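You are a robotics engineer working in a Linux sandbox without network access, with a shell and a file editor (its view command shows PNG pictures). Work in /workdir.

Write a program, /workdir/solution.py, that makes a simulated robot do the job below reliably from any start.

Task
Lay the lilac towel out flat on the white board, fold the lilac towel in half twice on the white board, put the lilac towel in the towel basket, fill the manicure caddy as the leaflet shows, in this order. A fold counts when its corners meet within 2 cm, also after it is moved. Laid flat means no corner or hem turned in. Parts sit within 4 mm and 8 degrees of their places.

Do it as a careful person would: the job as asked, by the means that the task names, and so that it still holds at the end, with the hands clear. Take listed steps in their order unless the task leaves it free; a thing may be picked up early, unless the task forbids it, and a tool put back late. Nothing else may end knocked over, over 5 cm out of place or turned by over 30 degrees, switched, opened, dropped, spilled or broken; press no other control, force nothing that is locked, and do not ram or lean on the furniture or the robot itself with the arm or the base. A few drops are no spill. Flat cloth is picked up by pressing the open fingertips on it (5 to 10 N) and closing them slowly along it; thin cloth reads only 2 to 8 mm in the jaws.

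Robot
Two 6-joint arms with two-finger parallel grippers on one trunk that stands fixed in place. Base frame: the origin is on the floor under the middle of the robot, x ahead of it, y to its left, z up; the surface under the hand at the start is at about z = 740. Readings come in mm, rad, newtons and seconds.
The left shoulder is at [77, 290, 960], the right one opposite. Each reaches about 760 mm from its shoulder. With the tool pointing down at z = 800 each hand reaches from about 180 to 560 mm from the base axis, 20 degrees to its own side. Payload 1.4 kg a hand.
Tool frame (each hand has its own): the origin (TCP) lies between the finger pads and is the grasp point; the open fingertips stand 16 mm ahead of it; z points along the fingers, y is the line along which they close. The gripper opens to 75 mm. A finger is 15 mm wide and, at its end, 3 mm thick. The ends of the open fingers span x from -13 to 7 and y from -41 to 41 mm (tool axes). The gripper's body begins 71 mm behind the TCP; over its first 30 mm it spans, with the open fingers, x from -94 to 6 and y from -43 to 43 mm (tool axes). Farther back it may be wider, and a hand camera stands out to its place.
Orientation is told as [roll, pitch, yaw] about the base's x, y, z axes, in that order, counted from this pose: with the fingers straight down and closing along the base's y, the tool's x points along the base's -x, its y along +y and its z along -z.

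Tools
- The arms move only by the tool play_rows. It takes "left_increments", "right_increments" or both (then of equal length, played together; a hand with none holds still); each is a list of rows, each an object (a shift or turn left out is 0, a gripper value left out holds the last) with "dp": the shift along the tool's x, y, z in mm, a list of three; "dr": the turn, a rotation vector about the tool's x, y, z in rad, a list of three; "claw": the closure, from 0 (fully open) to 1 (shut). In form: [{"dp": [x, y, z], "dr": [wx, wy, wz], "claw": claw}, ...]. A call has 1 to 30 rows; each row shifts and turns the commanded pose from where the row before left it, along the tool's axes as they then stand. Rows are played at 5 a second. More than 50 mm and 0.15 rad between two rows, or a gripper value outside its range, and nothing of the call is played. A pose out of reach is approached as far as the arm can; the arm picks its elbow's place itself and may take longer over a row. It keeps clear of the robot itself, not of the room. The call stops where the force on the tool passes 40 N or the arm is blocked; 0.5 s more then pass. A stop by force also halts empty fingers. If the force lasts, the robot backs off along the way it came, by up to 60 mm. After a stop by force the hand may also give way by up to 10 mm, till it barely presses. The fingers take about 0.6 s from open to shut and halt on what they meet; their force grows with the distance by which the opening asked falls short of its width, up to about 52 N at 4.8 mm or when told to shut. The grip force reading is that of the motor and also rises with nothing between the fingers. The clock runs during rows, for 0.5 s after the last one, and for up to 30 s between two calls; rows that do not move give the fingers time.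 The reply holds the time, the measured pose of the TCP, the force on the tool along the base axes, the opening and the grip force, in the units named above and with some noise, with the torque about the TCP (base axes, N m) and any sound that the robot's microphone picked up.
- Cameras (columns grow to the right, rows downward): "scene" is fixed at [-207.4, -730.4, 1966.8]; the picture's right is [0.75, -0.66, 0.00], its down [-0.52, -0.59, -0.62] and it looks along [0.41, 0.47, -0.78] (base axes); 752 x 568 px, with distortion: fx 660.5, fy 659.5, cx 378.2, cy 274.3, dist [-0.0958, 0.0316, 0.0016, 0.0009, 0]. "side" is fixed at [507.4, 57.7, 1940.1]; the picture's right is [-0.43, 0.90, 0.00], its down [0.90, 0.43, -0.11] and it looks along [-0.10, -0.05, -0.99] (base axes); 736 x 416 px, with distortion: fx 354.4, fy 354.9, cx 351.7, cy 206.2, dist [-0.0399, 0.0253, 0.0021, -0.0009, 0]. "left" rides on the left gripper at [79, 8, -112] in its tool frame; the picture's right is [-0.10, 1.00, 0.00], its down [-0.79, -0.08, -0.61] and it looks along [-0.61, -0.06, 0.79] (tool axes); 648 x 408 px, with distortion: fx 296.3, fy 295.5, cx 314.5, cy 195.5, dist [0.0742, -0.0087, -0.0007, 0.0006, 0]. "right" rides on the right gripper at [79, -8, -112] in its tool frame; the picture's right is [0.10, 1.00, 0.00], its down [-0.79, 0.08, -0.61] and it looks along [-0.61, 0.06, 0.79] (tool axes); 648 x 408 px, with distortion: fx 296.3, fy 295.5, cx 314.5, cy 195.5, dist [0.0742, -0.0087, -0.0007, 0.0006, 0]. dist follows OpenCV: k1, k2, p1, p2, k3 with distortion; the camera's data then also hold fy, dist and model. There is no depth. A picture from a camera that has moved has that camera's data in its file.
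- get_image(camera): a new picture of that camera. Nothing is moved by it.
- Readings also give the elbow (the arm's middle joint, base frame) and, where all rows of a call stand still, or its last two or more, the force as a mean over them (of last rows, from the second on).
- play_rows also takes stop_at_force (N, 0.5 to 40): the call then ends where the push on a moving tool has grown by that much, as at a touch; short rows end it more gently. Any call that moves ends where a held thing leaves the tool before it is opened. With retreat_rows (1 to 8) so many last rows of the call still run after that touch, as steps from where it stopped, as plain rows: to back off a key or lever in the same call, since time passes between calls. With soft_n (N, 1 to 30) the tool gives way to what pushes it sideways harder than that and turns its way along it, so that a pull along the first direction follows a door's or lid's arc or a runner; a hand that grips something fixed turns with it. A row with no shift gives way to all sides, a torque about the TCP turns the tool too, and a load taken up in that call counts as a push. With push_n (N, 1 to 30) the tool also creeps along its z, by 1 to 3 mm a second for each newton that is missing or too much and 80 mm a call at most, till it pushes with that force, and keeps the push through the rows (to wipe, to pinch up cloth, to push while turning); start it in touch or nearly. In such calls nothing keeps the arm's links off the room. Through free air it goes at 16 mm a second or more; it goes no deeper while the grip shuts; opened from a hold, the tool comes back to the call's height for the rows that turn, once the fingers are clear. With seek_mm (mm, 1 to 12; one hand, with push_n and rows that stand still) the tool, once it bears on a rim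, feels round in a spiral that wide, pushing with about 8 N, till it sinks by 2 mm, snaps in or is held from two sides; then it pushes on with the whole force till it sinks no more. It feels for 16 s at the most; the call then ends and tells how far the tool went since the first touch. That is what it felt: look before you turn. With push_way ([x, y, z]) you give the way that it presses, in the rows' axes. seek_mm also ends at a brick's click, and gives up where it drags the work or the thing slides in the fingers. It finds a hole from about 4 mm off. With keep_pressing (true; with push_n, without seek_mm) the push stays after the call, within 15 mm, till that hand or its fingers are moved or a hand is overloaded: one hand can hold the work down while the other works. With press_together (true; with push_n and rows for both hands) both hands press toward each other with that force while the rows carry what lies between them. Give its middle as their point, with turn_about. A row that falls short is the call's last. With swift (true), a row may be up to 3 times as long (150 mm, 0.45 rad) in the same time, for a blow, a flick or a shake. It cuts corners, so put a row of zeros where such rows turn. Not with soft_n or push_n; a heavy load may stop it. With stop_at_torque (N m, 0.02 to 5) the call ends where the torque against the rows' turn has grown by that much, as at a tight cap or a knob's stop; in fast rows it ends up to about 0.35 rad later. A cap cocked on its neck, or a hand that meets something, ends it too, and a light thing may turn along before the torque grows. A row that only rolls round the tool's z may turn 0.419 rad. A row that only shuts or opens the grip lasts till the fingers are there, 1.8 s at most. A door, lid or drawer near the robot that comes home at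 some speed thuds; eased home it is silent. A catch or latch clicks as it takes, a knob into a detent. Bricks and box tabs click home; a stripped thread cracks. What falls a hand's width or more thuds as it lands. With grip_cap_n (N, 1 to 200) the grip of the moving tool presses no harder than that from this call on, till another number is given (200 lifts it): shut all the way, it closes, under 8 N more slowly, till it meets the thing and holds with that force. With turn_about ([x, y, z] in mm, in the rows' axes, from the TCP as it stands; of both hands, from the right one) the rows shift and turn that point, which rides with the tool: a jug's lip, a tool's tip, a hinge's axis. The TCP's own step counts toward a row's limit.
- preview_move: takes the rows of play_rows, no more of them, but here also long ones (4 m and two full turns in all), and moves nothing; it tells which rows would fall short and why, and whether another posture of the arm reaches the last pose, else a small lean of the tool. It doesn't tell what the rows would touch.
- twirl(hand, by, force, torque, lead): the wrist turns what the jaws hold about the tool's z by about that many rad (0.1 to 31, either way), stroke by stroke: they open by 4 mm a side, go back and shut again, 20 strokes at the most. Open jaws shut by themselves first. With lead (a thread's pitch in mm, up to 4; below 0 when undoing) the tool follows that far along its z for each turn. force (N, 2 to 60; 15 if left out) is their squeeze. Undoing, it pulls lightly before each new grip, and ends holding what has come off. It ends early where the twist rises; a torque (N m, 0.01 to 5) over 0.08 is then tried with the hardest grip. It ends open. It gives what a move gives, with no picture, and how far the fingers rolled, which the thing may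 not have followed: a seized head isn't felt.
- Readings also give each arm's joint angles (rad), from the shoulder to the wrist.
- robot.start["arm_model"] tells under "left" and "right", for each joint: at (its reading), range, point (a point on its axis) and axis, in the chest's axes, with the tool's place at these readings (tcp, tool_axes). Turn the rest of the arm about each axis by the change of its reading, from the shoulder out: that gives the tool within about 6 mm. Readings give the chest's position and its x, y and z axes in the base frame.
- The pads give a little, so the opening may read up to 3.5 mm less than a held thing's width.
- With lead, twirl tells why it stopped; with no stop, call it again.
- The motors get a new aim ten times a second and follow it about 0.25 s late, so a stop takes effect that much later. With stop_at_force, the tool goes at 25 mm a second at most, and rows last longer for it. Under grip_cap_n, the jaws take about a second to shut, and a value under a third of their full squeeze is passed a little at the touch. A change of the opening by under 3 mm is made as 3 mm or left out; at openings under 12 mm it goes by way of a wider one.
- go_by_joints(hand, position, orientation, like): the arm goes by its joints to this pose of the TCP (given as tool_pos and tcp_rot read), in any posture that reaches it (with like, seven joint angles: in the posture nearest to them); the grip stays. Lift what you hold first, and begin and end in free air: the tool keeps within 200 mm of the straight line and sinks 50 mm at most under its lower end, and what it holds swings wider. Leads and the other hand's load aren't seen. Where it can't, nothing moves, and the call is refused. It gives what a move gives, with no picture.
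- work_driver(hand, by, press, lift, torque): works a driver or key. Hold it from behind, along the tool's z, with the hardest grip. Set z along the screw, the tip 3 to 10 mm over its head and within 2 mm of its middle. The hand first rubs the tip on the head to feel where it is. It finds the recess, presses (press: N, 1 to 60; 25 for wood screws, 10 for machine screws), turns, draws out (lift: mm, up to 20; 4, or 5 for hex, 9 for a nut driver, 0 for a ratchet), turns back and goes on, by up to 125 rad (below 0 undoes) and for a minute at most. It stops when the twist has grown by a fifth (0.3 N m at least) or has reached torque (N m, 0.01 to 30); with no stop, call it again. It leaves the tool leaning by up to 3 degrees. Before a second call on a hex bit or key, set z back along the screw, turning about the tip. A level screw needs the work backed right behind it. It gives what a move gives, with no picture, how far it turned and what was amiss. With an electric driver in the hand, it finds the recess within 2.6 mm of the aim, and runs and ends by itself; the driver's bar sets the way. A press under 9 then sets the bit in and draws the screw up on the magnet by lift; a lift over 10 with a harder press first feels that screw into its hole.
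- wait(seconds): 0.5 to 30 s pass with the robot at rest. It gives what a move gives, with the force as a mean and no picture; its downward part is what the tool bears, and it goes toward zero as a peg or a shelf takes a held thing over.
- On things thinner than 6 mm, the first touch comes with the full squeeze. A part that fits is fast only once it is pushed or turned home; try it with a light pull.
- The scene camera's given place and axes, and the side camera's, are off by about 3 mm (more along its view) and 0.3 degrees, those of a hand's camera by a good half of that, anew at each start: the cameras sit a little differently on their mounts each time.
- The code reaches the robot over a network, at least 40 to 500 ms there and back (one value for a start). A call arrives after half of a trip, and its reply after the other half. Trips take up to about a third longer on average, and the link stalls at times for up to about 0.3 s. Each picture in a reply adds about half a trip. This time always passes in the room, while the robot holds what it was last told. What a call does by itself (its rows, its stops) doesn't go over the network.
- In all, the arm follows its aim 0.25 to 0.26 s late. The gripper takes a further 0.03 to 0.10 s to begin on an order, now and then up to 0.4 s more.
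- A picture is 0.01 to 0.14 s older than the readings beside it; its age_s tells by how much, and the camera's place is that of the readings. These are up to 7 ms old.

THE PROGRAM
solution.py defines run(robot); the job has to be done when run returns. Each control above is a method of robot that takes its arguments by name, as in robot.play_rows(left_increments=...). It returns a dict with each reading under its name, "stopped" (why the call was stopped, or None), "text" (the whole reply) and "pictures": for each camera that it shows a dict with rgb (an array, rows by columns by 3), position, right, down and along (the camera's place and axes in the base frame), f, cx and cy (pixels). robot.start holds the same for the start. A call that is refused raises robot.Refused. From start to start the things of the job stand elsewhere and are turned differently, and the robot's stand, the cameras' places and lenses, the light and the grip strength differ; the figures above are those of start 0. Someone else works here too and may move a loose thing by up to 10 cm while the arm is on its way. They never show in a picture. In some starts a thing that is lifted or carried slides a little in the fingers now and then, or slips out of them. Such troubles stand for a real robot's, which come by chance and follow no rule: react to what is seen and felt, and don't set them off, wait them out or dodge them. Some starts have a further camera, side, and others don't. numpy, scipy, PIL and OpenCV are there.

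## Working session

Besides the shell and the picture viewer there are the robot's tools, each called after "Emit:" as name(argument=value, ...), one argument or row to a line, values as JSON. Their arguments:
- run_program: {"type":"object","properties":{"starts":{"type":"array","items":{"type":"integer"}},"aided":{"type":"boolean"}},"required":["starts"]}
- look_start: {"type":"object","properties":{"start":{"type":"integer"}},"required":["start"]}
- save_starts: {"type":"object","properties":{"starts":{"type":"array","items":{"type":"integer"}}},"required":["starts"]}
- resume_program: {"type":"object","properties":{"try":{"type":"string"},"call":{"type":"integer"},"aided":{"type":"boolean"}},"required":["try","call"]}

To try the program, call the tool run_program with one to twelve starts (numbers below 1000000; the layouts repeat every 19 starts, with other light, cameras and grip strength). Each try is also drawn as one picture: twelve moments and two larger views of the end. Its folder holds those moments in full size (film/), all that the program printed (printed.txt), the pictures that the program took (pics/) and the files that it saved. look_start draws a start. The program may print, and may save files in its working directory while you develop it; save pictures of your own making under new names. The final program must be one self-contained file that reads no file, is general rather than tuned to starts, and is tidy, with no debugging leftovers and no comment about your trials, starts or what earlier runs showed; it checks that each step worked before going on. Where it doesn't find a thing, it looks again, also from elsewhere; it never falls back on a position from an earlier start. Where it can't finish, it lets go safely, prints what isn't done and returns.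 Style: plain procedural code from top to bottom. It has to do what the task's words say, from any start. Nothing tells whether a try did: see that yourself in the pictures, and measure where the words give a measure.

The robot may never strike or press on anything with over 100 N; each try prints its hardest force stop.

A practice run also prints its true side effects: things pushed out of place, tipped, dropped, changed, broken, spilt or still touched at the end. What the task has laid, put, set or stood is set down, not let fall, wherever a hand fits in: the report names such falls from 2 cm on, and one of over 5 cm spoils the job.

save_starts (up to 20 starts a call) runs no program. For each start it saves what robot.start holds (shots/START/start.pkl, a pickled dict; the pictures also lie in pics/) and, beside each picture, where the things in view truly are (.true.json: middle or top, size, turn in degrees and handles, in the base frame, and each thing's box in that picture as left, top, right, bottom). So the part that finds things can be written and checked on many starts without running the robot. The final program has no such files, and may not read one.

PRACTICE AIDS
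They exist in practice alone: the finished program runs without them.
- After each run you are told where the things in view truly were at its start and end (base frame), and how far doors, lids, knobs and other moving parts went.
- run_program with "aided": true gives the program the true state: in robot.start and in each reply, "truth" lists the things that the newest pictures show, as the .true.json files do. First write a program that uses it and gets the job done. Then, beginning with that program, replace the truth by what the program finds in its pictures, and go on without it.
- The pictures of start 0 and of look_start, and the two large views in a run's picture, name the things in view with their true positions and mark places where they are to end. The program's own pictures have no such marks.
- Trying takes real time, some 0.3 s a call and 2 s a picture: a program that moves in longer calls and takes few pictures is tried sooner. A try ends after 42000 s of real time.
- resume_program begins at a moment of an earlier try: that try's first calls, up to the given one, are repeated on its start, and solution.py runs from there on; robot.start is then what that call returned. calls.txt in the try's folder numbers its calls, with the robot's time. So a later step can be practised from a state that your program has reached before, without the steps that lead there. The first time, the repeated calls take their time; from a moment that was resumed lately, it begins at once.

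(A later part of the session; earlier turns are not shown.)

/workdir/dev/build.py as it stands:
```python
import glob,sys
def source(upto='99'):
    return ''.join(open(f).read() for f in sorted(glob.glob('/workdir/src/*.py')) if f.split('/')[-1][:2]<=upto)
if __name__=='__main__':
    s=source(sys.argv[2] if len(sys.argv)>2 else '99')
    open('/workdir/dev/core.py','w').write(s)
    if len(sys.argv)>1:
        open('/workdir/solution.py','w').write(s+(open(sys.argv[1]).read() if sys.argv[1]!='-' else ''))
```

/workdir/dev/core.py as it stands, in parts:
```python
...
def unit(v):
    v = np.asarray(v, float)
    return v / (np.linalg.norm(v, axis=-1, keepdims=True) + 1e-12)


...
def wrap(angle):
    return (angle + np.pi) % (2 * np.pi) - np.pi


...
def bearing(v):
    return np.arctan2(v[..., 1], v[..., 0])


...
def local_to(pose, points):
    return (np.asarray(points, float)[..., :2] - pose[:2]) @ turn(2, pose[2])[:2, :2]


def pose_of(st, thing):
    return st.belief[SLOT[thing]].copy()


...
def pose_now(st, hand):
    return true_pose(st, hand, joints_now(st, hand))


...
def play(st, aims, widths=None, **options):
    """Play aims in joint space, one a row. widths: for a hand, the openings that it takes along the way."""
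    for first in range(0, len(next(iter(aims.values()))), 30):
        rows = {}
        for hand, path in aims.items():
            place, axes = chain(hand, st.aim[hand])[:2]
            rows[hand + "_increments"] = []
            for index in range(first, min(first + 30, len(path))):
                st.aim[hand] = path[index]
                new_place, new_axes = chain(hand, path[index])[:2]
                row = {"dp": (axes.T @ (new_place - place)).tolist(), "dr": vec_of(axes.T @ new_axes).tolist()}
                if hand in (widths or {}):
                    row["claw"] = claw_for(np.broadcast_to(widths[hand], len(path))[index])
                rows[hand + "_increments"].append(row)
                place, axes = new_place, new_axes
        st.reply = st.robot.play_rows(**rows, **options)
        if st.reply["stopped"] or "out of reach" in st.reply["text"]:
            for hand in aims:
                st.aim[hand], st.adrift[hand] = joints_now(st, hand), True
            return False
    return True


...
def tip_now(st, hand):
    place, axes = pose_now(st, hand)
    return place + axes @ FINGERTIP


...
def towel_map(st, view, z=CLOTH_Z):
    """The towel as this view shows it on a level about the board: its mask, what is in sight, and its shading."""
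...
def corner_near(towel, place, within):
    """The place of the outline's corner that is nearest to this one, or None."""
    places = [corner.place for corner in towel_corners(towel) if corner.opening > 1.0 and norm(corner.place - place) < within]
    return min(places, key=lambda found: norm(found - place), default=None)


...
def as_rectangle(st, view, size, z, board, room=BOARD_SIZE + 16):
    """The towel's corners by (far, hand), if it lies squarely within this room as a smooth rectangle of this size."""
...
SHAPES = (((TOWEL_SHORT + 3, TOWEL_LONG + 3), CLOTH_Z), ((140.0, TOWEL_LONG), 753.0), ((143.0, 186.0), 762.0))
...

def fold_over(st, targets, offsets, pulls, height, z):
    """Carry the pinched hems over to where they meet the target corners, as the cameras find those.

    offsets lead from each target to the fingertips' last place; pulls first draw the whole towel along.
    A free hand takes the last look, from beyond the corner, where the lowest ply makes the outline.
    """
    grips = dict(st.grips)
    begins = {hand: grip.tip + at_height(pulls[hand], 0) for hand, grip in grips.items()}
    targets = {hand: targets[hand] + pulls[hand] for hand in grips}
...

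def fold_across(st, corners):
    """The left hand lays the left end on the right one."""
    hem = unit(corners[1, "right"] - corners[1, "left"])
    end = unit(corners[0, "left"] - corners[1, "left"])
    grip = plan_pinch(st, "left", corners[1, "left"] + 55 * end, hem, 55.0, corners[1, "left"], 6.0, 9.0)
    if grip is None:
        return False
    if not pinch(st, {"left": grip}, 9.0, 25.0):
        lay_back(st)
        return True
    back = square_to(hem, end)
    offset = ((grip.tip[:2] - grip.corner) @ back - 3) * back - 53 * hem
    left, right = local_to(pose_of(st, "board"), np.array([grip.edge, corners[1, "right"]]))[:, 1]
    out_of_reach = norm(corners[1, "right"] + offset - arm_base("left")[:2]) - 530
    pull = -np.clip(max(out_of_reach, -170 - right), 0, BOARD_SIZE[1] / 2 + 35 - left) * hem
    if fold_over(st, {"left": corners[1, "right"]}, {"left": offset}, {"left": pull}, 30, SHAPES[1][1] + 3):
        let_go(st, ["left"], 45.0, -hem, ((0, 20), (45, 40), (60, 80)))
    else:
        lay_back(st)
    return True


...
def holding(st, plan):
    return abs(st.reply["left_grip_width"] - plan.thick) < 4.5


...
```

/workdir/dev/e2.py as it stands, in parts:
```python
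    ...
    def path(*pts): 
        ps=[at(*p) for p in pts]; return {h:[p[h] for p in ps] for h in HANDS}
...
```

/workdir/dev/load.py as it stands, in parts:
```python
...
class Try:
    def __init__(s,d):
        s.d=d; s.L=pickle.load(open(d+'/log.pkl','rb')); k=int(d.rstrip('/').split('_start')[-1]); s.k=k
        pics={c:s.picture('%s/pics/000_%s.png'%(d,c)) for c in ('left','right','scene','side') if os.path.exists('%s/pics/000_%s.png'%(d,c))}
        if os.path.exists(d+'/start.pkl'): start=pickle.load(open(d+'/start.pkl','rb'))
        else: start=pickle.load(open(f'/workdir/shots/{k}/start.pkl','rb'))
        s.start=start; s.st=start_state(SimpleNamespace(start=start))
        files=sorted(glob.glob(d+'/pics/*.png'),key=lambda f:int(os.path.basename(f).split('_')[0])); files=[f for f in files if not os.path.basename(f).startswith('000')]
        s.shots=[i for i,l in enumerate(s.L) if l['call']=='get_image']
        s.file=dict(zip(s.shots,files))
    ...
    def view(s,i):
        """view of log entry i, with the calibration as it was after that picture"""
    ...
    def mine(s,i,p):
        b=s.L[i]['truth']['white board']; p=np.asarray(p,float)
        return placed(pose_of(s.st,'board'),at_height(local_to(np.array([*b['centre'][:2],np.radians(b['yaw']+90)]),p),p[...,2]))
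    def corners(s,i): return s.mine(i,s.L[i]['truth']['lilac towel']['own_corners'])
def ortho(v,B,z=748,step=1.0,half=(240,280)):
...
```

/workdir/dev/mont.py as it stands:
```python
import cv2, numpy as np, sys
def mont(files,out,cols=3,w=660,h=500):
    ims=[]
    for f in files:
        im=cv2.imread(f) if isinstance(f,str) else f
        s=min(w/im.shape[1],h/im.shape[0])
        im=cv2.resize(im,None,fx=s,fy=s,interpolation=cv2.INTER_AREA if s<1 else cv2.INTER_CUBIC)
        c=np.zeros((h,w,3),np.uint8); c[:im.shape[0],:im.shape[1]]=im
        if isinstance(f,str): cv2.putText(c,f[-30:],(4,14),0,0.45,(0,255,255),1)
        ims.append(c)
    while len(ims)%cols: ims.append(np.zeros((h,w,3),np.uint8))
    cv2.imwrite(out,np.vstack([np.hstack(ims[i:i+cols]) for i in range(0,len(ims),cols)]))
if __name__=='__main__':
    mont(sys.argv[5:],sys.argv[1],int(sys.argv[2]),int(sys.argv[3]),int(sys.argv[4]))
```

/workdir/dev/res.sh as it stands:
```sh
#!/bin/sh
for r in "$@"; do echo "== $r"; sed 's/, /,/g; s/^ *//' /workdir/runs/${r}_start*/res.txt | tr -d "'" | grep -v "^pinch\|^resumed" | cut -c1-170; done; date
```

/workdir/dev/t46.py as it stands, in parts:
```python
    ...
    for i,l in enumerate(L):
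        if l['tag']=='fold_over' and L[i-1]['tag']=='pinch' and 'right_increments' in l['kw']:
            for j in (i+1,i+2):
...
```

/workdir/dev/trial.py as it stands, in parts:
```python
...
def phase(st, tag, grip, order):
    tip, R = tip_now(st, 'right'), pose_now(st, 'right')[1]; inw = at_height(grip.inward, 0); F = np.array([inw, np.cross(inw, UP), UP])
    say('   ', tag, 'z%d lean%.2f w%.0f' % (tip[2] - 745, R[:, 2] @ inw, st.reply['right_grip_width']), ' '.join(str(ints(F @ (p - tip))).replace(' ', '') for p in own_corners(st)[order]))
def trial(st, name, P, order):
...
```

```bash
cd /workdir; cat > dev/t62.py <<'E'
from load import *
# fold 2 data
rows=[]
for d in sorted(glob.glob('/workdir/runs/0[12]*_start*')):
    if not os.path.exists(d+'/log.pkl') or int(os.path.basename(d)[:3])<int(sys.argv[1]): continue
    L=pickle.load(open(d+'/log.pkl','rb'))
    ends=[i for i,l in enumerate(L) if l['tag']=='fold_across' and L[i-1]['tag']=='fold_over']
    if not ends: continue
    T=Try(d); st=T.st
    def tip(i,h='left'):
        st.belief=L[i]['belief'].copy(); st.seen_at=dict(L[i]['seen_at']); st.reply=[e['r'] for e in L[:i+1] if 't' in e['r']][-1]; return tip_now(st,h),pose_now(st,h)[1]
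    for e in ends:
        a=e-1
        while L[a]['tag']=='fold_over': a-=1
        # a = last call of pinch (lift), a-1 = closing
        p=a
        while L[p]['tag']=='pinch': p-=1
        t0,R0=tip(a-1); b=pose_of(st,'board'); c0=T.corners(p); l0=local_to(b,c0)
        right=[k for k in np.argsort(c0[:,2]) if l0[k,1]<l0[:,1].mean()]; left=[k for k in np.argsort(c0[:,2]) if l0[k,1]>=l0[:,1].mean()]
        if len(right)!=2: continue
        o=right+left[::-1]
        t1,R1=tip(e-1); c1=T.corners(e-1); c2=T.corners(e+1)
        hem=unit(c0[right[0],:2]-c0[left[0],:2]); F=np.array([[-hem[1],hem[0]],-hem]); F[0]*=np.sign(F[0,0])
        f=lambda v: (v[...,:2]@F.T)
        r=dict(d=os.path.basename(d),n=e,tip0=f(t0-c0[o[3]]),in0=f(c0[o[2]]-c0[o[3]]),w=st.reply['left_grip_width'],tip1=f(t1-c1[o[0]]),z1=t1[2]-745,
               held=f(c1[o[3]]-t1),held3=f(c1[o[2]]-t1),bot=f(c2[o[0]]-c1[o[0]]),fin=f(c2[o]-c2[o[0]]),spin=wrap(bearing(R1[:,1])-bearing(R0[:,1])),lean=np.arccos(-R1[2,2]),lean0=np.arccos(-R0[2,2]),R0=R0,R1=R1,F=F,pull=f(c1[o[0]]-c0[o[0]]))
        rows.append(r)
        print(r['d'][1:].replace('_start',':'),'t0',r['tip0'].round().astype(int),'in',r['in0'].round().astype(int),'w%.0f'%r['w'],'t1',r['tip1'].round().astype(int),'z%d'%r['z1'],'held',r['held'].round().astype(int),'fin',r['fin'][1:].round().astype(int).tolist(),'s%.2f l%.2f>%.2f'%(r['spin'],r['lean0'],r['lean']),'p',int(r['pull'][1]))
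pickle.dump(rows,open('/tmp/f2.pkl','wb'))
E
cd dev; python3 t62.py 15 | sed 's/, /,/g; s/\[ */[/g; s/  */ /g'
```

```text
15:76 t0 [-45 -50] in [5 -11] w8 t1 [-45 56] z32 held [36 11] fin [[-2,-5],[4,-3],[6,9]] s-0.07 l0.18>0.58 p 52
15:77 t0 [-46 -52] in [4 -8] w8 t1 [-49 55] z28 held [37 20] fin [[1,3],[-6,-9],[-2,10]] s-0.03 l0.19>0.40 p 59
15:79 t0 [-47 -54] in [4 -13] w7 t1 [-49 55] z32 held [37 14] fin [[-1,-3],[2,-14],[1,3]] s-0.08 l0.19>0.62 p 49
15:80 t0 [-44 -53] in [4 -12] w7 t1 [-45 55] z30 held [35 11] fin [[1,-1],[-3,-6],[0,11]] s-0.00 l0.19>0.27 p 5
15:83 t0 [-50 -51] in [8 -17] w6 t1 [-55 58] z26 held [34 15] fin [[0,1],[-6,2],[-9,12]] s-0.01 l0.17>0.32 p 25
15:84 t0 [-46 -56] in [4 -9] w8 t1 [-45 55] z30 held [46 12] fin [[1,5],[3,-8],[7,9]] s0.00 l0.21>0.28 p 5
15:93 t0 [-45 -52] in [8 -11] w13 t1 [-44 54] z31 held [34 26] fin [[2,0],[3,2],[1,12]] s-0.00 l0.19>0.28 p 6
15:94 t0 [-43 -53] in [7 -22] w7 t1 [-46 58] z30 held [34 13] fin [[2,1],[3,6],[-4,9]] s-0.00 l0.19>0.32 p 47
16:100 t0 [-49 -41] in [4 -15] w11 t1 [-46 50] z32 held [33 21] fin [[3,-2],[3,-8],[1,9]] s-0.03 l0.16>0.38 p 81
16:103 t0 [-43 -45] in [11 -20] w7 t1 [-43 60] z30 held [35 12] fin [[5,2],[1,3],[-3,13]] s-0.01 l0.17>0.27 p 8
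16:104 t0 [-55 -45] in [8 -16] w6 t1 [-52 59] z32 held [35 15] fin [[-1,2],[-2,1],[-4,12]] s-0.02 l0.15>0.32 p 18
16:110 t0 [-50 -41] in [6 -19] w7 t1 [-54 58] z31 held [40 19] fin [[3,5],[-6,-1],[-3,13]] s-0.01 l0.16>0.31 p 43
16:112 t0 [-54 -47] in [-9 -11] w6 t1 [-55 49] z27 held [43 24] fin [[0,-5],[-6,-14],[0,3]] s-0.01 l0.19>0.31 p 16
16:96 t0 [-52 -45] in [5 -14] w6 t1 [-53 56] z30 held [33 21] fin [[-1,-3],[-5,-6],[-4,10]] s-0.02 l0.17>0.37 p 56
16:98 t0 [-48 -47] in [4 -12] w7 t1 [-52 57] z29 held [34 24] fin [[-2,-3],[-1,-5],[-2,10]] s-0.06 l0.17>0.51 p 56
16:99 t0 [-57 -48] in [6 -15] w6 t1 [-53 51] z32 held [30 25] fin [[0,-5],[0,-9],[-4,4]] s-0.00 l0.15>0.18 p 10
17:114 t0 [-57 -46] in [0 -12] w8 t1 [-51 54] z29 held [39 24] fin [[1,1],[-3,-7],[2,12]] s-0.04 l0.17>0.47 p 56
17:115 t0 [-47 -47] in [0 -13] w6 t1 [-44 61] z30 held [45 17] fin [[3,-2],[-2,-1],[9,16]] s-0.02 l0.20>0.41 p 61
17:116 t0 [-49 -51] in [4 -13] w7 t1 [-43 55] z29 held [33 14] fin [[6,-4],[6,67],[2,72]] s-0.02 l0.17>0.36 p 21
17:117 t0 [-52 -41] in [2 -13] w7 t1 [-53 58] z32 held [37 23] fin [[0,-1],[2,-7],[0,8]] s-0.05 l0.16>0.51 p 54
17:118 t0 [-53 -45] in [1 -16] w6 t1 [-53 54] z29 held [38 20] fin [[-2,-4],[-6,-8],[-6,3]] s0.00 l0.17>0.23 p 15
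17:119 t0 [-47 -41] in [6 -17] w7 t1 [-48 56] z32 held [35 12] fin [[0,2],[1,3],[-2,11]] s-0.02 l0.15>0.37 p 60
17:120 t0 [-48 -48] in [5 -13] w6 t1 [-51 56] z31 held [37 14] fin [[1,-1],[2,-4],[1,8]] s-0.03 l0.17>0.37 p 55
17:121 t0 [-51 -45] in [4 -19] w7 t1 [-44 61] z32 held [40 23] fin [[6,5],[10,6],[10,14]] s-0.00 l0.17>0.27 p 35
17:121 t0 [-56 -49] in [0 -22] w6 t1 [-55 54] z30 held [43 19] fin [[-2,5],[-10,-5],[-6,5]] s-0.01 l0.18>0.28 p 31
17:126 t0 [-46 -45] in [7 -16] w6 t1 [-43 71] z32 held [30 20] fin [[5,6],[11,11],[8,18]] s-0.04 l0.16>0.42 p 69
17:127 t0 [-51 -46] in [6 -15] w7 t1 [-45 56] z29 held [35 23] fin [[1,-1],[7,-1],[7,13]] s-0.02 l0.17>0.38 p 47
24:133 t0 [-47 -45] in [8 -16] w6 t1 [-47 57] z30 held [32 18] fin [[2,1],[-5,-5],[-2,13]] s-0.05 l0.16>0.52 p 51
24:134 t0 [-45 -41] in [5 -13] w8 t1 [-47 59] z30 held [29 9] fin [[2,0],[2,-2],[-3,11]] s-0.03 l0.16>0.42 p 53
24:135 t0 [-47 -49] in [10 -23] w11 t1 [-50 50] z30 held [37 11] fin [[6,4],[1,8],[9,29]] s-0.02 l0.18>0.38 p 7
24:136 t0 [-49 -48] in [3 -18] w8 t1 [-50 57] z32 held [38 22] fin [[0,6],[4,1],[4,14]] s-0.07 l0.17>0.57 p 54
24:137 t0 [-53 -46] in [-3 -16] w6 t1 [-47 53] z29 held [39 15] fin [[1,-5],[-4,-8],[5,7]] s-0.01 l0.16>0.23 p 19
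24:138 t0 [-53 -40] in [2 -18] w6 t1 [-57 53] z28 held [43 18] fin [[4,3],[-15,-11],[-9,2]] s-0.01 l0.16>0.27 p 56
24:138 t0 [-59 -41] in [-5 -19] w7 t1 [-50 48] z30 held [44 24] fin [[-19,-1],[-5,-5],[6,5]] s-0.02 l0.16>0.37 p 58
24:139 t0 [-47 -52] in [1 -13] w7 t1 [-39 55] z31 held [39 24] fin [[5,4],[15,-3],[19,14]] s-0.03 l0.19>0.42 p 50
24:140 t0 [-46 -45] in [10 -16] w7 t1 [-55 59] z27 held [39 9] fin [[2,1],[1,-2],[0,10]] s-0.01 l0.16>0.31 p 23
24:141 t0 [-53 -45] in [4 -16] w7 t1 [-57 50] z31 held [42 19] fin [[5,7],[-8,-8],[-8,-1]] s-0.00 l0.17>0.22 p 14
24:142 t0 [-54 -42] in [2 -17] w6 t1 [-46 56] z30 held [35 24] fin [[1,2],[7,4],[7,13]] s-0.02 l0.17>0.33 p 21
24:143 t0 [-48 -42] in [7 -15] w6 t1 [-52 62] z31 held [33 20] fin [[-1,-1],[-4,-6],[-2,11]] s-0.04 l0.17>0.46 p 53
24:144 t0 [-59 -44] in [-3 -16] w6 t1 [-48 62] z30 held [44 22] fin [[5,4],[8,6],[12,19]] s-0.02 l0.16>0.32 p 37
```

```bash
cd /workdir/dev; cat > t63.py <<'E'
import pickle,numpy as np
np.set_printoptions(precision=2,suppress=True,linewidth=200)
R=[r for r in pickle.load(open('/tmp/f2.pkl','rb')) if r['fin'][3,1]<25 and abs(r['fin'][1,0])<15]
g=lambda f: np.array([f(r) for r in R],float)
def reg(name,y,**X):
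    A=np.c_[np.ones(len(y)),np.array([x-x.mean() for x in X.values()]).T]; c=np.linalg.lstsq(A,y,rcond=None)[0]; res=y-A@c
    s=np.sqrt((res**2).sum()/(len(y)-A.shape[1])); se=s*np.sqrt(np.diag(np.linalg.inv(A.T@A)))
    print(name,'mean %.1f sd %.1f -> %.1f'%(y.mean(),y.std(),s),{k:'%.2f+-%.2f (sd %.1f)'%(v,e,x.std()) for (k,x),v,e in zip(X.items(),c[1:],se[1:])})
t0x,t0y,t1x,t1y=[g(lambda r:r[k][i]) for k in('t0','t1') for i in (0,1) for k in [k.replace('t','tip')]]
inx,iny=g(lambda r:r['in0'][0]),g(lambda r:r['in0'][1]); lean=g(lambda r:r['lean']); w=g(lambda r:r['w']); pull=g(lambda r:r['pull'][1])
sx,sy=g(lambda r:r['fin'][1,0]),g(lambda r:r['fin'][1,1])
for n,k in (('top',3),('3rd',2)):
    reg(n+' x',g(lambda r:r['fin'][k,0]),t1x=t1x,t0x=t0x,inx=inx,lean=lean)
    reg(n+' y',g(lambda r:r['fin'][k,1]),t1y=t1y,t0y=t0y,iny=iny,lean=lean,w=w)
reg('t1x-t0x',t1x-t0x,sx=sx,inx=inx,lean=lean,pull=pull)
reg('t1y',t1y,sy=sy,lean=lean,pull=pull)
reg('t0x',t0x,inx=inx); reg('t0y',t0y,iny=iny)
reg('top-3rd y',g(lambda r:r['fin'][3,1]-r['fin'][2,1]),iny=iny,w=w)
reg('top-3rd x',g(lambda r:r['fin'][3,0]-r['fin'][2,0]),inx=inx)
E
python3 t63.py
```

```text
Traceback (most recent call last):
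  File "/workdir/dev/t63.py", line 9, in <module>
    t0x,t0y,t1x,t1y=[g(lambda r:r[k][i]) for k in('t0','t1') for i in (0,1) for k in [k.replace('t','tip')]]
                     ~^^^^^^^^^^^^^^^^^^
  File "/workdir/dev/t63.py", line 4, in <lambda>
    g=lambda f: np.array([f(r) for r in R],float)
                          ~^^^
  File "/workdir/dev/t63.py", line 9, in <lambda>
    t0x,t0y,t1x,t1y=[g(lambda r:r[k][i]) for k in('t0','t1') for i in (0,1) for k in [k.replace('t','tip')]]
                                ~^^^
KeyError: 'tipip0'
```

```bash
cd /workdir/dev; sed -i "s/^t0x,t0y.*/t0x,t0y,t1x,t1y=[g(lambda r:r[k][i]) for k in('tip0','tip1') for i in (0,1)]/" t63.py; python3 t63.py
```

```text
top x mean 0.8 sd 6.1 -> 3.3 {'t1x': '1.19+-0.14 (sd 4.5)', 't0x': '-0.45+-0.19 (sd 4.2)', 'inx': '-0.41+-0.17 (sd 3.9)', 'lean': '11.71+-5.34 (sd 0.1)'}
top y mean 10.0 sd 4.3 -> 3.1 {'t1y': '0.85+-0.15 (sd 3.9)', 't0y': '-0.00+-0.13 (sd 4.1)', 'iny': '0.04+-0.19 (sd 3.2)', 'lean': '0.70+-5.37 (sd 0.1)', 'w': '0.76+-0.43 (sd 1.3)'}
3rd x mean -0.0 sd 6.1 -> 3.9 {'t1x': '1.19+-0.17 (sd 4.5)', 't0x': '-0.56+-0.22 (sd 4.2)', 'inx': '0.30+-0.20 (sd 3.9)', 'lean': '12.24+-6.32 (sd 0.1)'}
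3rd y mean -3.2 sd 5.8 -> 3.3 {'t1y': '1.15+-0.15 (sd 3.9)', 't0y': '-0.16+-0.14 (sd 4.1)', 'iny': '-0.72+-0.20 (sd 3.2)', 'lean': '-8.91+-5.66 (sd 0.1)', 'w': '1.42+-0.45 (sd 1.3)'}
t1x-t0x mean 0.4 sd 4.3 -> 4.0 {'sx': '0.67+-0.32 (sd 2.2)', 'inx': '-0.44+-0.17 (sd 3.9)', 'lean': '3.10+-8.99 (sd 0.1)', 'pull': '-0.03+-0.05 (sd 20.5)'}
t1y mean 56.6 sd 3.9 -> 3.6 {'sy': '0.42+-0.18 (sd 3.4)', 'lean': '7.63+-7.56 (sd 0.1)', 'pull': '0.03+-0.04 (sd 20.5)'}
t0x mean -49.6 sd 4.2 -> 3.7 {'inx': '0.56+-0.16 (sd 3.9)'}
t0y mean -46.5 sd 4.1 -> 4.0 {'iny': '-0.42+-0.21 (sd 3.2)'}
top-3rd y mean 13.2 sd 3.8 -> 2.9 {'iny': '0.84+-0.16 (sd 3.2)', 'w': '-0.53+-0.40 (sd 1.3)'}
top-3rd x mean 0.8 sd 3.8 -> 3.0 {'inx': '-0.65+-0.13 (sd 3.9)'}
```

```bash
cd /workdir; python3 dev/build.py; cat > dev/t64.py <<'E'
from load import *
R=pickle.load(open('/tmp/f2.pkl','rb')); ims=[]
for r in R:
    if int(r['d'][:3])<16: continue
    T=Try('/workdir/runs/'+r['d']); L=T.L; st=T.st; e=r['n']; F=r['F']
    js=[j for j in T.shots if j<e and j>e-25]
    jr=[j for j in js if L[j]['kw']['camera']=='right' and L[j]['tag']=='fold_over'][-1:]
    jp=[j for j in js if L[j]['tag']=='pinch'][-1]
    out=r['d'][1:].replace('_start',':')
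    v=T.view(jp); c=T.corners(jp); l=local_to(pose_of(st,'board'),c); left=[k for k in np.argsort(c[:,2]) if l[k,1]>l[:,1].mean()]; right=[k for k in np.argsort(c[:,2]) if l[k,1]<l[:,1].mean()]
    f=corner_near(towel_map(st,v,751),c[left[0],:2],25)
    r['seen0']=None if f is None else F@(f-c[left[0],:2])
    out+=' pinch corner %s in %s'%(None if f is None else r['seen0'].round(),r['in0'].round())
    for j in jr:
        v=T.view(j); c=T.corners(j); f=corner_near(towel_map(st,v,750),c[right[0],:2],25)
        r['seen1']=None if f is None else F@(f-c[right[0],:2])
        out+=' | target %s 2nd %s eye %s t1-t0 %s'%(None if f is None else r['seen1'].round(),(F@(c[right[1]]-c[right[0]])[:2]).round(),(v.place-c[right[0]]).round(),np.round([r['tip1'][0]-r['tip0'][0],r['tip1'][1]-53]))
        if f is not None and r['seen0'] is not None: out+=' ctl %s'%np.round(r['tip1']-r['seen1']-[r['tip0'][0]-r['seen0'][0]+3,53])
    print(out.replace('. ',' ').replace('.]',']').replace('[ ','[').replace('  ',' '))
pickle.dump(R,open('/tmp/f2b.pkl','wb'))
E
cd dev; python3 t64.py
```

```text
16:100 pinch corner [-1 1] in [ 4 -15] | target [5 -3] 2nd [2 -2] eye [-34 -45 381] t1-t0 [3 -3] ctl [-6 -0]
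16:103 pinch corner [-11  1] in [11 -20] | target [11 4] 2nd [4 1] eye [-141 -107 256] t1-t0 [1 7] ctl [-24  3]
16:104 pinch corner [14 -20] in [ 8 -16] | target [6 2] 2nd [-2 2] eye [-141 -107 238] t1-t0 [3 6] ctl [8 4]
16:110 pinch corner [-3 1] in [ 6 -19] | target [4 -1] 2nd [2 5] eye [-117 -148 241] t1-t0 [-4 5] ctl [-14  6]
16:112 pinch corner [4 2] in [-9 -11] | target [0 -6] 2nd [-3 -5] eye [-75 -56 366] t1-t0 [-1 -4] ctl [-1 2]
16:96 pinch corner [-6 1] in [ 5 -14] | target [4 -0] 2nd [-1 -3] eye [-111 -111 244] t1-t0 [-1 3] ctl [-14  3]
16:98 pinch corner [16 -19] in [ 4 -12] | target [1 -0] 2nd [-1 -3] eye [-112 -114 237] t1-t0 [-4 4] ctl [8 5]
16:99 pinch corner [-7 -1] in [ 6 -15] | target [7 -2] 2nd [-1 -4] eye [-134 -132 223] t1-t0 [4 -2] ctl [-14  0]
17:114 pinch corner [1 -2] in [-0 -12] | target [5 0] 2nd [-3 1] eye [-117 -129 243] t1-t0 [5 1] ctl [-2 1]
17:115 pinch corner [1 2] in [-0 -13] | target [6 -0] 2nd [2 -1] eye [-114 -104 260] t1-t0 [3 8] ctl [-6 8]
17:116 pinch corner [0 0] in [ 4 -13] | target [13 0] 2nd [6 -3] eye [-114 -122 247] t1-t0 [6 2] ctl [-10  2]
17:117 pinch corner [1 1] in [ 2 -13] | target [4 -0] 2nd [-2 0] eye [-112 -127 235] t1-t0 [-1 5] ctl [-7 6]
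17:118 pinch corner [0 -0] in [ 1 -16] | target [5 -1] 2nd [-3 -4] eye [-139 -145 214] t1-t0 [1 1] ctl [-7 3]
17:119 pinch corner [-5 3] in [ 6 -17] | target [5 1] 2nd [-1 2] eye [-113 -136 258] t1-t0 [-1 3] ctl [-14  2]
17:120 pinch corner [14 -20] in [ 5 -13] | target [4 -2] 2nd [-3 -2] eye [-108 -95 244] t1-t0 [-3 3] ctl [4 5]
17:121 pinch corner [-2 1] in [ 4 -19] | target [13 7] 2nd [5 6] eye [-145 -111 289] t1-t0 [8 8] ctl [-10  1]
17:121 pinch corner [-3 -0] in [-0 -22] | target [-2 -1] 2nd [-2 5] eye [-35 -191 264] t1-t0 [1 1] ctl [-3 2]
17:126 pinch corner [-2 0] in [ 7 -16] | target [13 15] 2nd [1 7] eye [-128 -89 229] t1-t0 [4 18] ctl [-14  2]
17:127 pinch corner [0 2] in [ 6 -15] | target [11 -0] 2nd [1 -2] eye [-140 -117 219] t1-t0 [6 3] ctl [-7 3]
24:133 pinch corner [-11  1] in [ 8 -16] | target [7 1] 2nd [0 1] eye [-122 -116 250] t1-t0 [-1 4] ctl [-22  3]
24:134 pinch corner None in [ 5 -13] | target [9 1] 2nd [2 1] eye [-121 -123 234] t1-t0 [-2 6]
24:135 pinch corner None in [10 -23] | target [4 -3] 2nd [4 3] eye [-65 -198 231] t1-t0 [-3 -3]
24:136 pinch corner [-2 0] in [ 3 -18] | target [2 1] 2nd [-2 6] eye [-112 -85 244] t1-t0 [-1 4] ctl [-8 4]
24:137 pinch corner [2 1] in [-3 -16] | target [7 -3] 2nd [-0 -5] eye [-148 -103 237] t1-t0 [5 -0] ctl [-2 2]
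24:138 pinch corner [2 -1] in [ 2 -18] | target [-2 -1] 2nd [2 5] eye [-100 -163 243] t1-t0 [-5 0] ctl [-3 2]
24:138 pinch corner [-1 3] in [-5 -19] | target [4 -4] 2nd [-15 -2] eye [-98 -152 244] t1-t0 [9 -5] ctl [1 -1]
24:139 pinch corner [2 1] in [ 1 -13] | target [10 1] 2nd [5 5] eye [-102 -87 245] t1-t0 [7 2] ctl [-4 1]
24:140 pinch corner None in [10 -16] | target [5 -0] 2nd [-0 1] eye [-113 -146 264] t1-t0 [-9 6]
24:141 pinch corner [-4 2] in [ 4 -16] | target [-2 -3] 2nd [3 6] eye [-72 -208 232] t1-t0 [-4 -3] ctl [-10  0]
24:142 pinch corner [-5 4] in [ 2 -17] | target [7 1] 2nd [0 3] eye [-121 -111 248] t1-t0 [8 3] ctl [-7 2]
24:143 pinch corner [-6 1] in [ 7 -15] | target [2 -1] 2nd [-1 -1] eye [-117 -125 233] t1-t0 [-5 9] ctl [-16 10]
24:144 pinch corner [4 2] in [-3 -16] | target [13 6] 2nd [4 4] eye [-137 -131 217] t1-t0 [11 9] ctl [-0 2]
```

```bash
cd /workdir; cat > dev/t65.py <<'E'
from load import *
R=pickle.load(open('/tmp/f2b.pkl','rb')); ims=[]; A=[]
for r in R:
    if int(r['d'][:3])<16: continue
    T=Try('/workdir/runs/'+r['d']); L=T.L; st=T.st; e=r['n']; F=r['F']
    js=[j for j in T.shots if j<e and j>e-40]
    jp=[j for j in js if L[j]['tag']=='pinch'][-1]; j0=[j for j in js if j<jp][-1]; jf=[j for j in js if j>jp]
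    v=T.view(j0); c=T.corners(j0); b=pose_of(st,'board'); l=local_to(b,c); left=[k for k in np.argsort(c[:,2]) if l[k,1]>l[:,1].mean()]; right=[k for k in np.argsort(c[:,2]) if l[k,1]<l[:,1].mean()]
    q=as_rectangle(st,v,*SHAPES[1],b)
    if q is None: print(r['d'],'none'); continue
    tr=lambda j: np.array(L[j]['truth']['lilac towel']['own_corners'])[right[0],:2]
    r['qL'],r['qR']=F@(q[1,'left']-c[left[0],:2]),F@(q[1,'right']-c[right[0],:2]); A.append(r)
    print(r['d'][1:].replace('_start',':'),'L',r['qL'].round(),'in',r['in0'].round(),'R',r['qR'].round(),'2nd',(F@(c[right[1]]-c[right[0]])[:2]).round(),'eye',(v.place-c[:,:].mean(0)).round(),'moved',(F@(tr(e+1)-tr(jf[0]))).round(),(F@(tr(e+1)-tr(jf[1]))).round())
pickle.dump(A,open('/tmp/f2c.pkl','wb'))
E
cd dev; python3 t65.py | sed 's/\. / /g; s/\.\]/]/g; s/\[ */[/g; s/  */ /g'; cat >> t63.py <<'E'
hx,hy=g(lambda r:r['held'][0]),g(lambda r:r['held'][1])
reg('top x',g(lambda r:r['fin'][3,0]),t1x=t1x,hx=hx,lean=lean,inx=inx)
reg('top x',g(lambda r:r['fin'][3,0]),t1x=t1x)
reg('mean x',g(lambda r:r['fin'][2:,0].mean()),t1x=t1x,t0x=t0x,lean=lean)
reg('mean x',g(lambda r:r['fin'][2:,0].mean()),t1x=t1x,lean=lean)
reg('top y',g(lambda r:r['fin'][3,1]),t1y=t1y,hy=hy,z=g(lambda r:r['z1']))
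E
python3 t63.py | tail -5
```

```text
16:100 L [7 -4] in [4 -15] R [9 -3] 2nd [2 -2] eye [-257 -337 439] moved [0 0] [0 0]
16:103 L [14 -2] in [11 -20] R [8 -2] 2nd [4 1] eye [-230 -382 461] moved [0 -2] [0 -1]
16:104 L [9 2] in [8 -16] R [1 -1] 2nd [-2 2] eye [-195 -14 389] moved [-0 -1] [-0 -1]
16:110 L [9 0] in [6 -19] R [7 -1] 2nd [2 5] eye [-282 -343 496] moved [0 -4] [0 -4]
16:112 L [-0 2] in [-9 -11] R [5 -7] 2nd [-3 -5] eye [-211 -430 501] moved [0 1] [0 1]
16:96 L [7 -7] in [5 -14] R [5 -3] 2nd [-1 -3] eye [-309 -421 421] moved [1 0] [1 0]
16:98 L [11 -4] in [4 -12] R [3 -6] 2nd [-1 -2] eye [-247 -274 487] moved [2 3] [2 3]
16:99 L [11 -5] in [6 -15] R [6 -4] 2nd [-0 -4] eye [-288 -423 489] moved [0 0] [0 0]
17:114 L [-0 -6] in [-0 -12] R [10 -1] 2nd [-2 1] eye [-340 -295 460] moved [-1 -1] [-1 -1]
17:115 L [4 3] in [-0 -13] R [7 -6] 2nd [3 -2] eye [-302 203 452] moved [-0 -5] [-0 -4]
17:116 L [8 -7] in [4 -13] R [13 -5] 2nd [6 -4] eye [-263 -419 472] moved [0 0] [0 0]
17:117 L [9 -2] in [2 -13] R [3 -3] 2nd [-2 -1] eye [-275 -270 493] moved [-0 -1] [-0 -1]
17:118 L [9 2] in [1 -16] R [4 -5] 2nd [-3 -3] eye [-293 -453 427] moved [0 0] [0 0]
17:119 L [12 -2] in [6 -17] R [5 0] 2nd [0 3] eye [-284 -283 459] moved [0 0] [0 0]
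17:120 L [13 -4] in [5 -13] R [3 -5] 2nd [-4 -2] eye [-264 -73 386] moved [-0 -1] [-0 -1]
17:121 L [5 -3] in [4 -19] R [12 -4] 2nd [4 4] eye [-233 -436 436] moved [0 0] [0 0]
17:121 L [2 -4] in [-0 -22] R [1 -2] 2nd [-2 5] eye [-255 -396 458] moved [0 0] [0 0]
17:126 L [11 -4] in [7 -16] R [12 1] 2nd [1 8] eye [-313 -256 490] moved [-0 -1] [-0 -1]
17:127 L [7 -2] in [6 -15] R [7 -3] 2nd [1 -2] eye [-213 -425 459] moved [-0 -1] [-0 -1]
24:133 L [12 -3] in [8 -16] R [7 -1] 2nd [0 1] eye [-319 -310 472] moved [1 3] [1 3]
24:134 L [15 -4] in [5 -13] R [8 -0] 2nd [2 2] eye [-303 -39 453] moved [-0 -1] [-0 -1]
24:135 L [7 -0] in [10 -23] R [13 -2] 2nd [4 3] eye [-288 85 370] moved [-0 -1] [-0 -1]
24:136 L [8 -2] in [3 -18] R [2 -1] 2nd [-2 6] eye [-306 -264 508] moved [0 -2] [0 -2]
24:137 L [5 -1] in [-3 -16] R [7 -5] 2nd [-1 -5] eye [-327 -411 440] moved [1 -0] [1 -0]
24:138 L [5 -1] in [2 -18] R [10 -1] 2nd [3 5] eye [-238 -385 421] moved [0 0] [0 0]
24:138 L [-3 -0] in [-5 -19] R [6 -6] 2nd [-15 -3] eye [-310 -305 527] moved [5 -4] [5 -3]
24:139 L [5 -3] in [1 -13] R [9 1] 2nd [5 6] eye [-215 -433 416] moved [1 4] [1 4]
24:140 L [14 -4] in [10 -16] R [6 -1] 2nd [1 2] eye [-215 -26 385] moved [1 0] [1 0]
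24:141 L [4 2] in [4 -16] R [9 -5] 2nd [2 6] eye [-190 -405 432] moved [-0 -1] [-0 -1]
24:142 L [5 4] in [2 -17] R [2 1] 2nd [-1 3] eye [-159 -71 427] moved [-0 1] [-0 1]
24:143 L [11 -4] in [7 -15] R [1 -4] 2nd [-2 -1] eye [-251 -436 415] moved [0 -6] [0 -6]
24:144 L [1 -1] in [-3 -16] R [7 -1] 2nd [3 4] eye [-272 -352 492] moved [0 0] [0 0]
top x mean 0.8 sd 6.1 -> 3.4 {'t1x': '1.05+-0.13 (sd 4.5)', 'hx': '0.37+-0.17 (sd 4.2)', 'lean': '10.57+-5.30 (sd 0.1)', 'inx': '-0.41+-0.18 (sd 3.9)'}
top x mean 0.8 sd 6.1 -> 4.3 {'t1x': '0.98+-0.16 (sd 4.5)'}
mean x mean 0.4 sd 5.8 -> 3.3 {'t1x': '1.20+-0.14 (sd 4.5)', 't0x': '-0.54+-0.15 (sd 4.2)', 'lean': '12.20+-5.19 (sd 0.1)'}
mean x mean 0.4 sd 5.8 -> 3.8 {'t1x': '0.96+-0.14 (sd 4.5)', 'lean': '7.61+-5.80 (sd 0.1)'}
top y mean 10.0 sd 4.3 -> 3.1 {'t1y': '0.83+-0.13 (sd 3.9)', 'hy': '0.16+-0.11 (sd 4.9)', 'z': '-0.07+-0.35 (sd 1.5)'}
```

```bash
cd /workdir; cat > dev/t66.py <<'E'
from load import *
import re
for d in sorted(glob.glob('/workdir/runs/024_start*')):
    lines=open(d+'/res.txt').read().split('\n'); T=None
    for i,s in enumerate(lines):
        m=re.search(r'TRIAL V3 #(\d+)',s)
        if not m: continue
        T=T or Try(d); L=T.L; st=T.st; n=int(m.group(1))
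        j=[k for k in range(n+6,len(L)) if L[k]['call']=='play_rows' and 'right_increments' in L[k]['kw'] and L[k]['kw']['right_increments'][-1].get('claw',1)<0.5 and L[k-1]['r'].get('right_grip_width',75)<27][0]
        st.belief=L[j-2]['belief'].copy(); st.seen_at=dict(L[j-2]['seen_at']); st.reply=L[j-2]['r']; tip=tip_now(st,'right'); b=pose_of(st,'board')
        e=min(j+1,len(L)-1); box=T.mine(e,L[e]['truth']['lilac towel']['corners']); loc=lambda p: (local_to(b,p)-local_to(b,tip)).round().astype(int).tolist()
        print(d[-3:],s.strip()[:200].replace(', ',',')); print('     box',str(loc(box)).replace(', ',',')); print('    ',lines[i-1].strip())
E
cd dev; python3 t66.py
```

```text
133 TRIAL V3 #125 14 -> 15 was [[-1,9],[-3,-5],[-1,-5],[4,1]] d [[-3,1],[0,1],[2,1],[1,-2]] z [3,5,18,23]
     box [[37,-24],[65,150],[-74,160],[-88,-1]]
     open z6 lean0.30 w50 [-1,32,-4] [-12,32,-2] [-13,36,13] [-11,40,18]
134 TRIAL V3 #245 17 -> 19 was [[-10,4],[0,0],[4,-7],[6,2]] d [[8,8],[-5,-2],[-2,0],[-2,-4]] z [4,3,8,23]
     box [[30,-38],[73,140],[-63,162],[-92,-1]]
     open z6 lean0.30 w50 [5,34,6] [-4,26,21] [-10,30,35] [4,29,46]
135 TRIAL V3 #102 30 -> 32 was [[-4,-10],[2,-6],[-3,-2],[5,19]] d [[0,-1],[0,2],[0,-2],[-1,1]] z [3,9,25,36]
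     box [[27,-22],[61,158],[-75,166],[-94,-17]]
     open z4 lean0.31 w51 [-7,31,-2] [-1,40,4] [1,36,19] [25,38,33]
138 TRIAL V3 #218 25 -> 30 was [[4,0],[-14,0],[-1,-5],[11,5]] d [[-2,0],[3,12],[-1,0],[1,-13]] z [3,8,8,11]
     box [[36,-26],[78,146],[-72,167],[-88,-5]]
     open z5 lean0.31 w50 [-2,33,-3] [11,21,1] [-4,33,2] [-7,44,11]
139 TRIAL V3 #123 24 -> 16 was [[-10,-4],[-5,0],[5,-7],[9,10]] d [[2,7],[1,5],[0,2],[-3,-15]] z [3,7,12,19]
     box [[34,-20],[67,153],[-70,170],[-89,0]]
     open z8 lean0.31 w51 [4,22,-6] [6,26,-1] [-4,35,5] [-4,37,15]
139 TRIAL V3 #175 16 -> 13 was [[-4,3],[-2,8],[0,-5],[6,-6]] d [[-2,-3],[-4,-5],[5,2],[0,6]] z [4,9,12,20]
     box [[36,-32],[56,137],[-81,148],[-91,-20]]
     open z8 lean0.31 w50 [-10,31,-3] [-7,31,3] [-11,43,7] [-12,40,18]
142 TRIAL V3 #156 12 -> 21 was [[-2,3],[-5,-2],[1,-4],[5,3]] d [[4,10],[2,-1],[-3,-4],[-3,-5]] z [11,14,24,34]
     box [[32,-31],[65,138],[-72,154],[-89,-3]]
     open z6 lean0.31 w51 [6,41,3] [-10,37,7] [-14,35,19] [-11,37,28]
142 TRIAL V3 #208 9 -> 11 was [[0,-3],[-5,2],[1,-2],[4,2]] d [[-1,-3],[1,1],[0,1],[1,2]] z [4,14,29,36]
     box [[29,-40],[58,137],[-82,143],[-95,-15]]
     open z6 lean0.30 w51 [-21,40,2] [-9,37,10] [-10,42,28] [-3,41,41]
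143 TRIAL V3 #98 17 -> 17 was [[2,-1],[1,-2],[-2,-7],[0,10]] d [[-2,2],[-1,5],[-1,-3],[4,-4]] z [3,9,9,24]
     box [[32,-22],[77,161],[-59,179],[-86,5]]
     open z8 lean0.31 w51 [1,37,-6] [3,38,0] [-9,37,2] [5,41,14]
144 TRIAL V3 #160 20 -> 14 was [[-8,-8],[-1,0],[2,2],[7,6]] d [[3,2],[1,2],[-3,-2],[-1,-2]] z [12,8,19,28]
     box [[-92,-12],[39,-21],[57,142],[-92,134]]
     open z5 lean0.30 w50 [-11,33,6] [-3,37,2] [-2,39,13] [-3,35,30]
```

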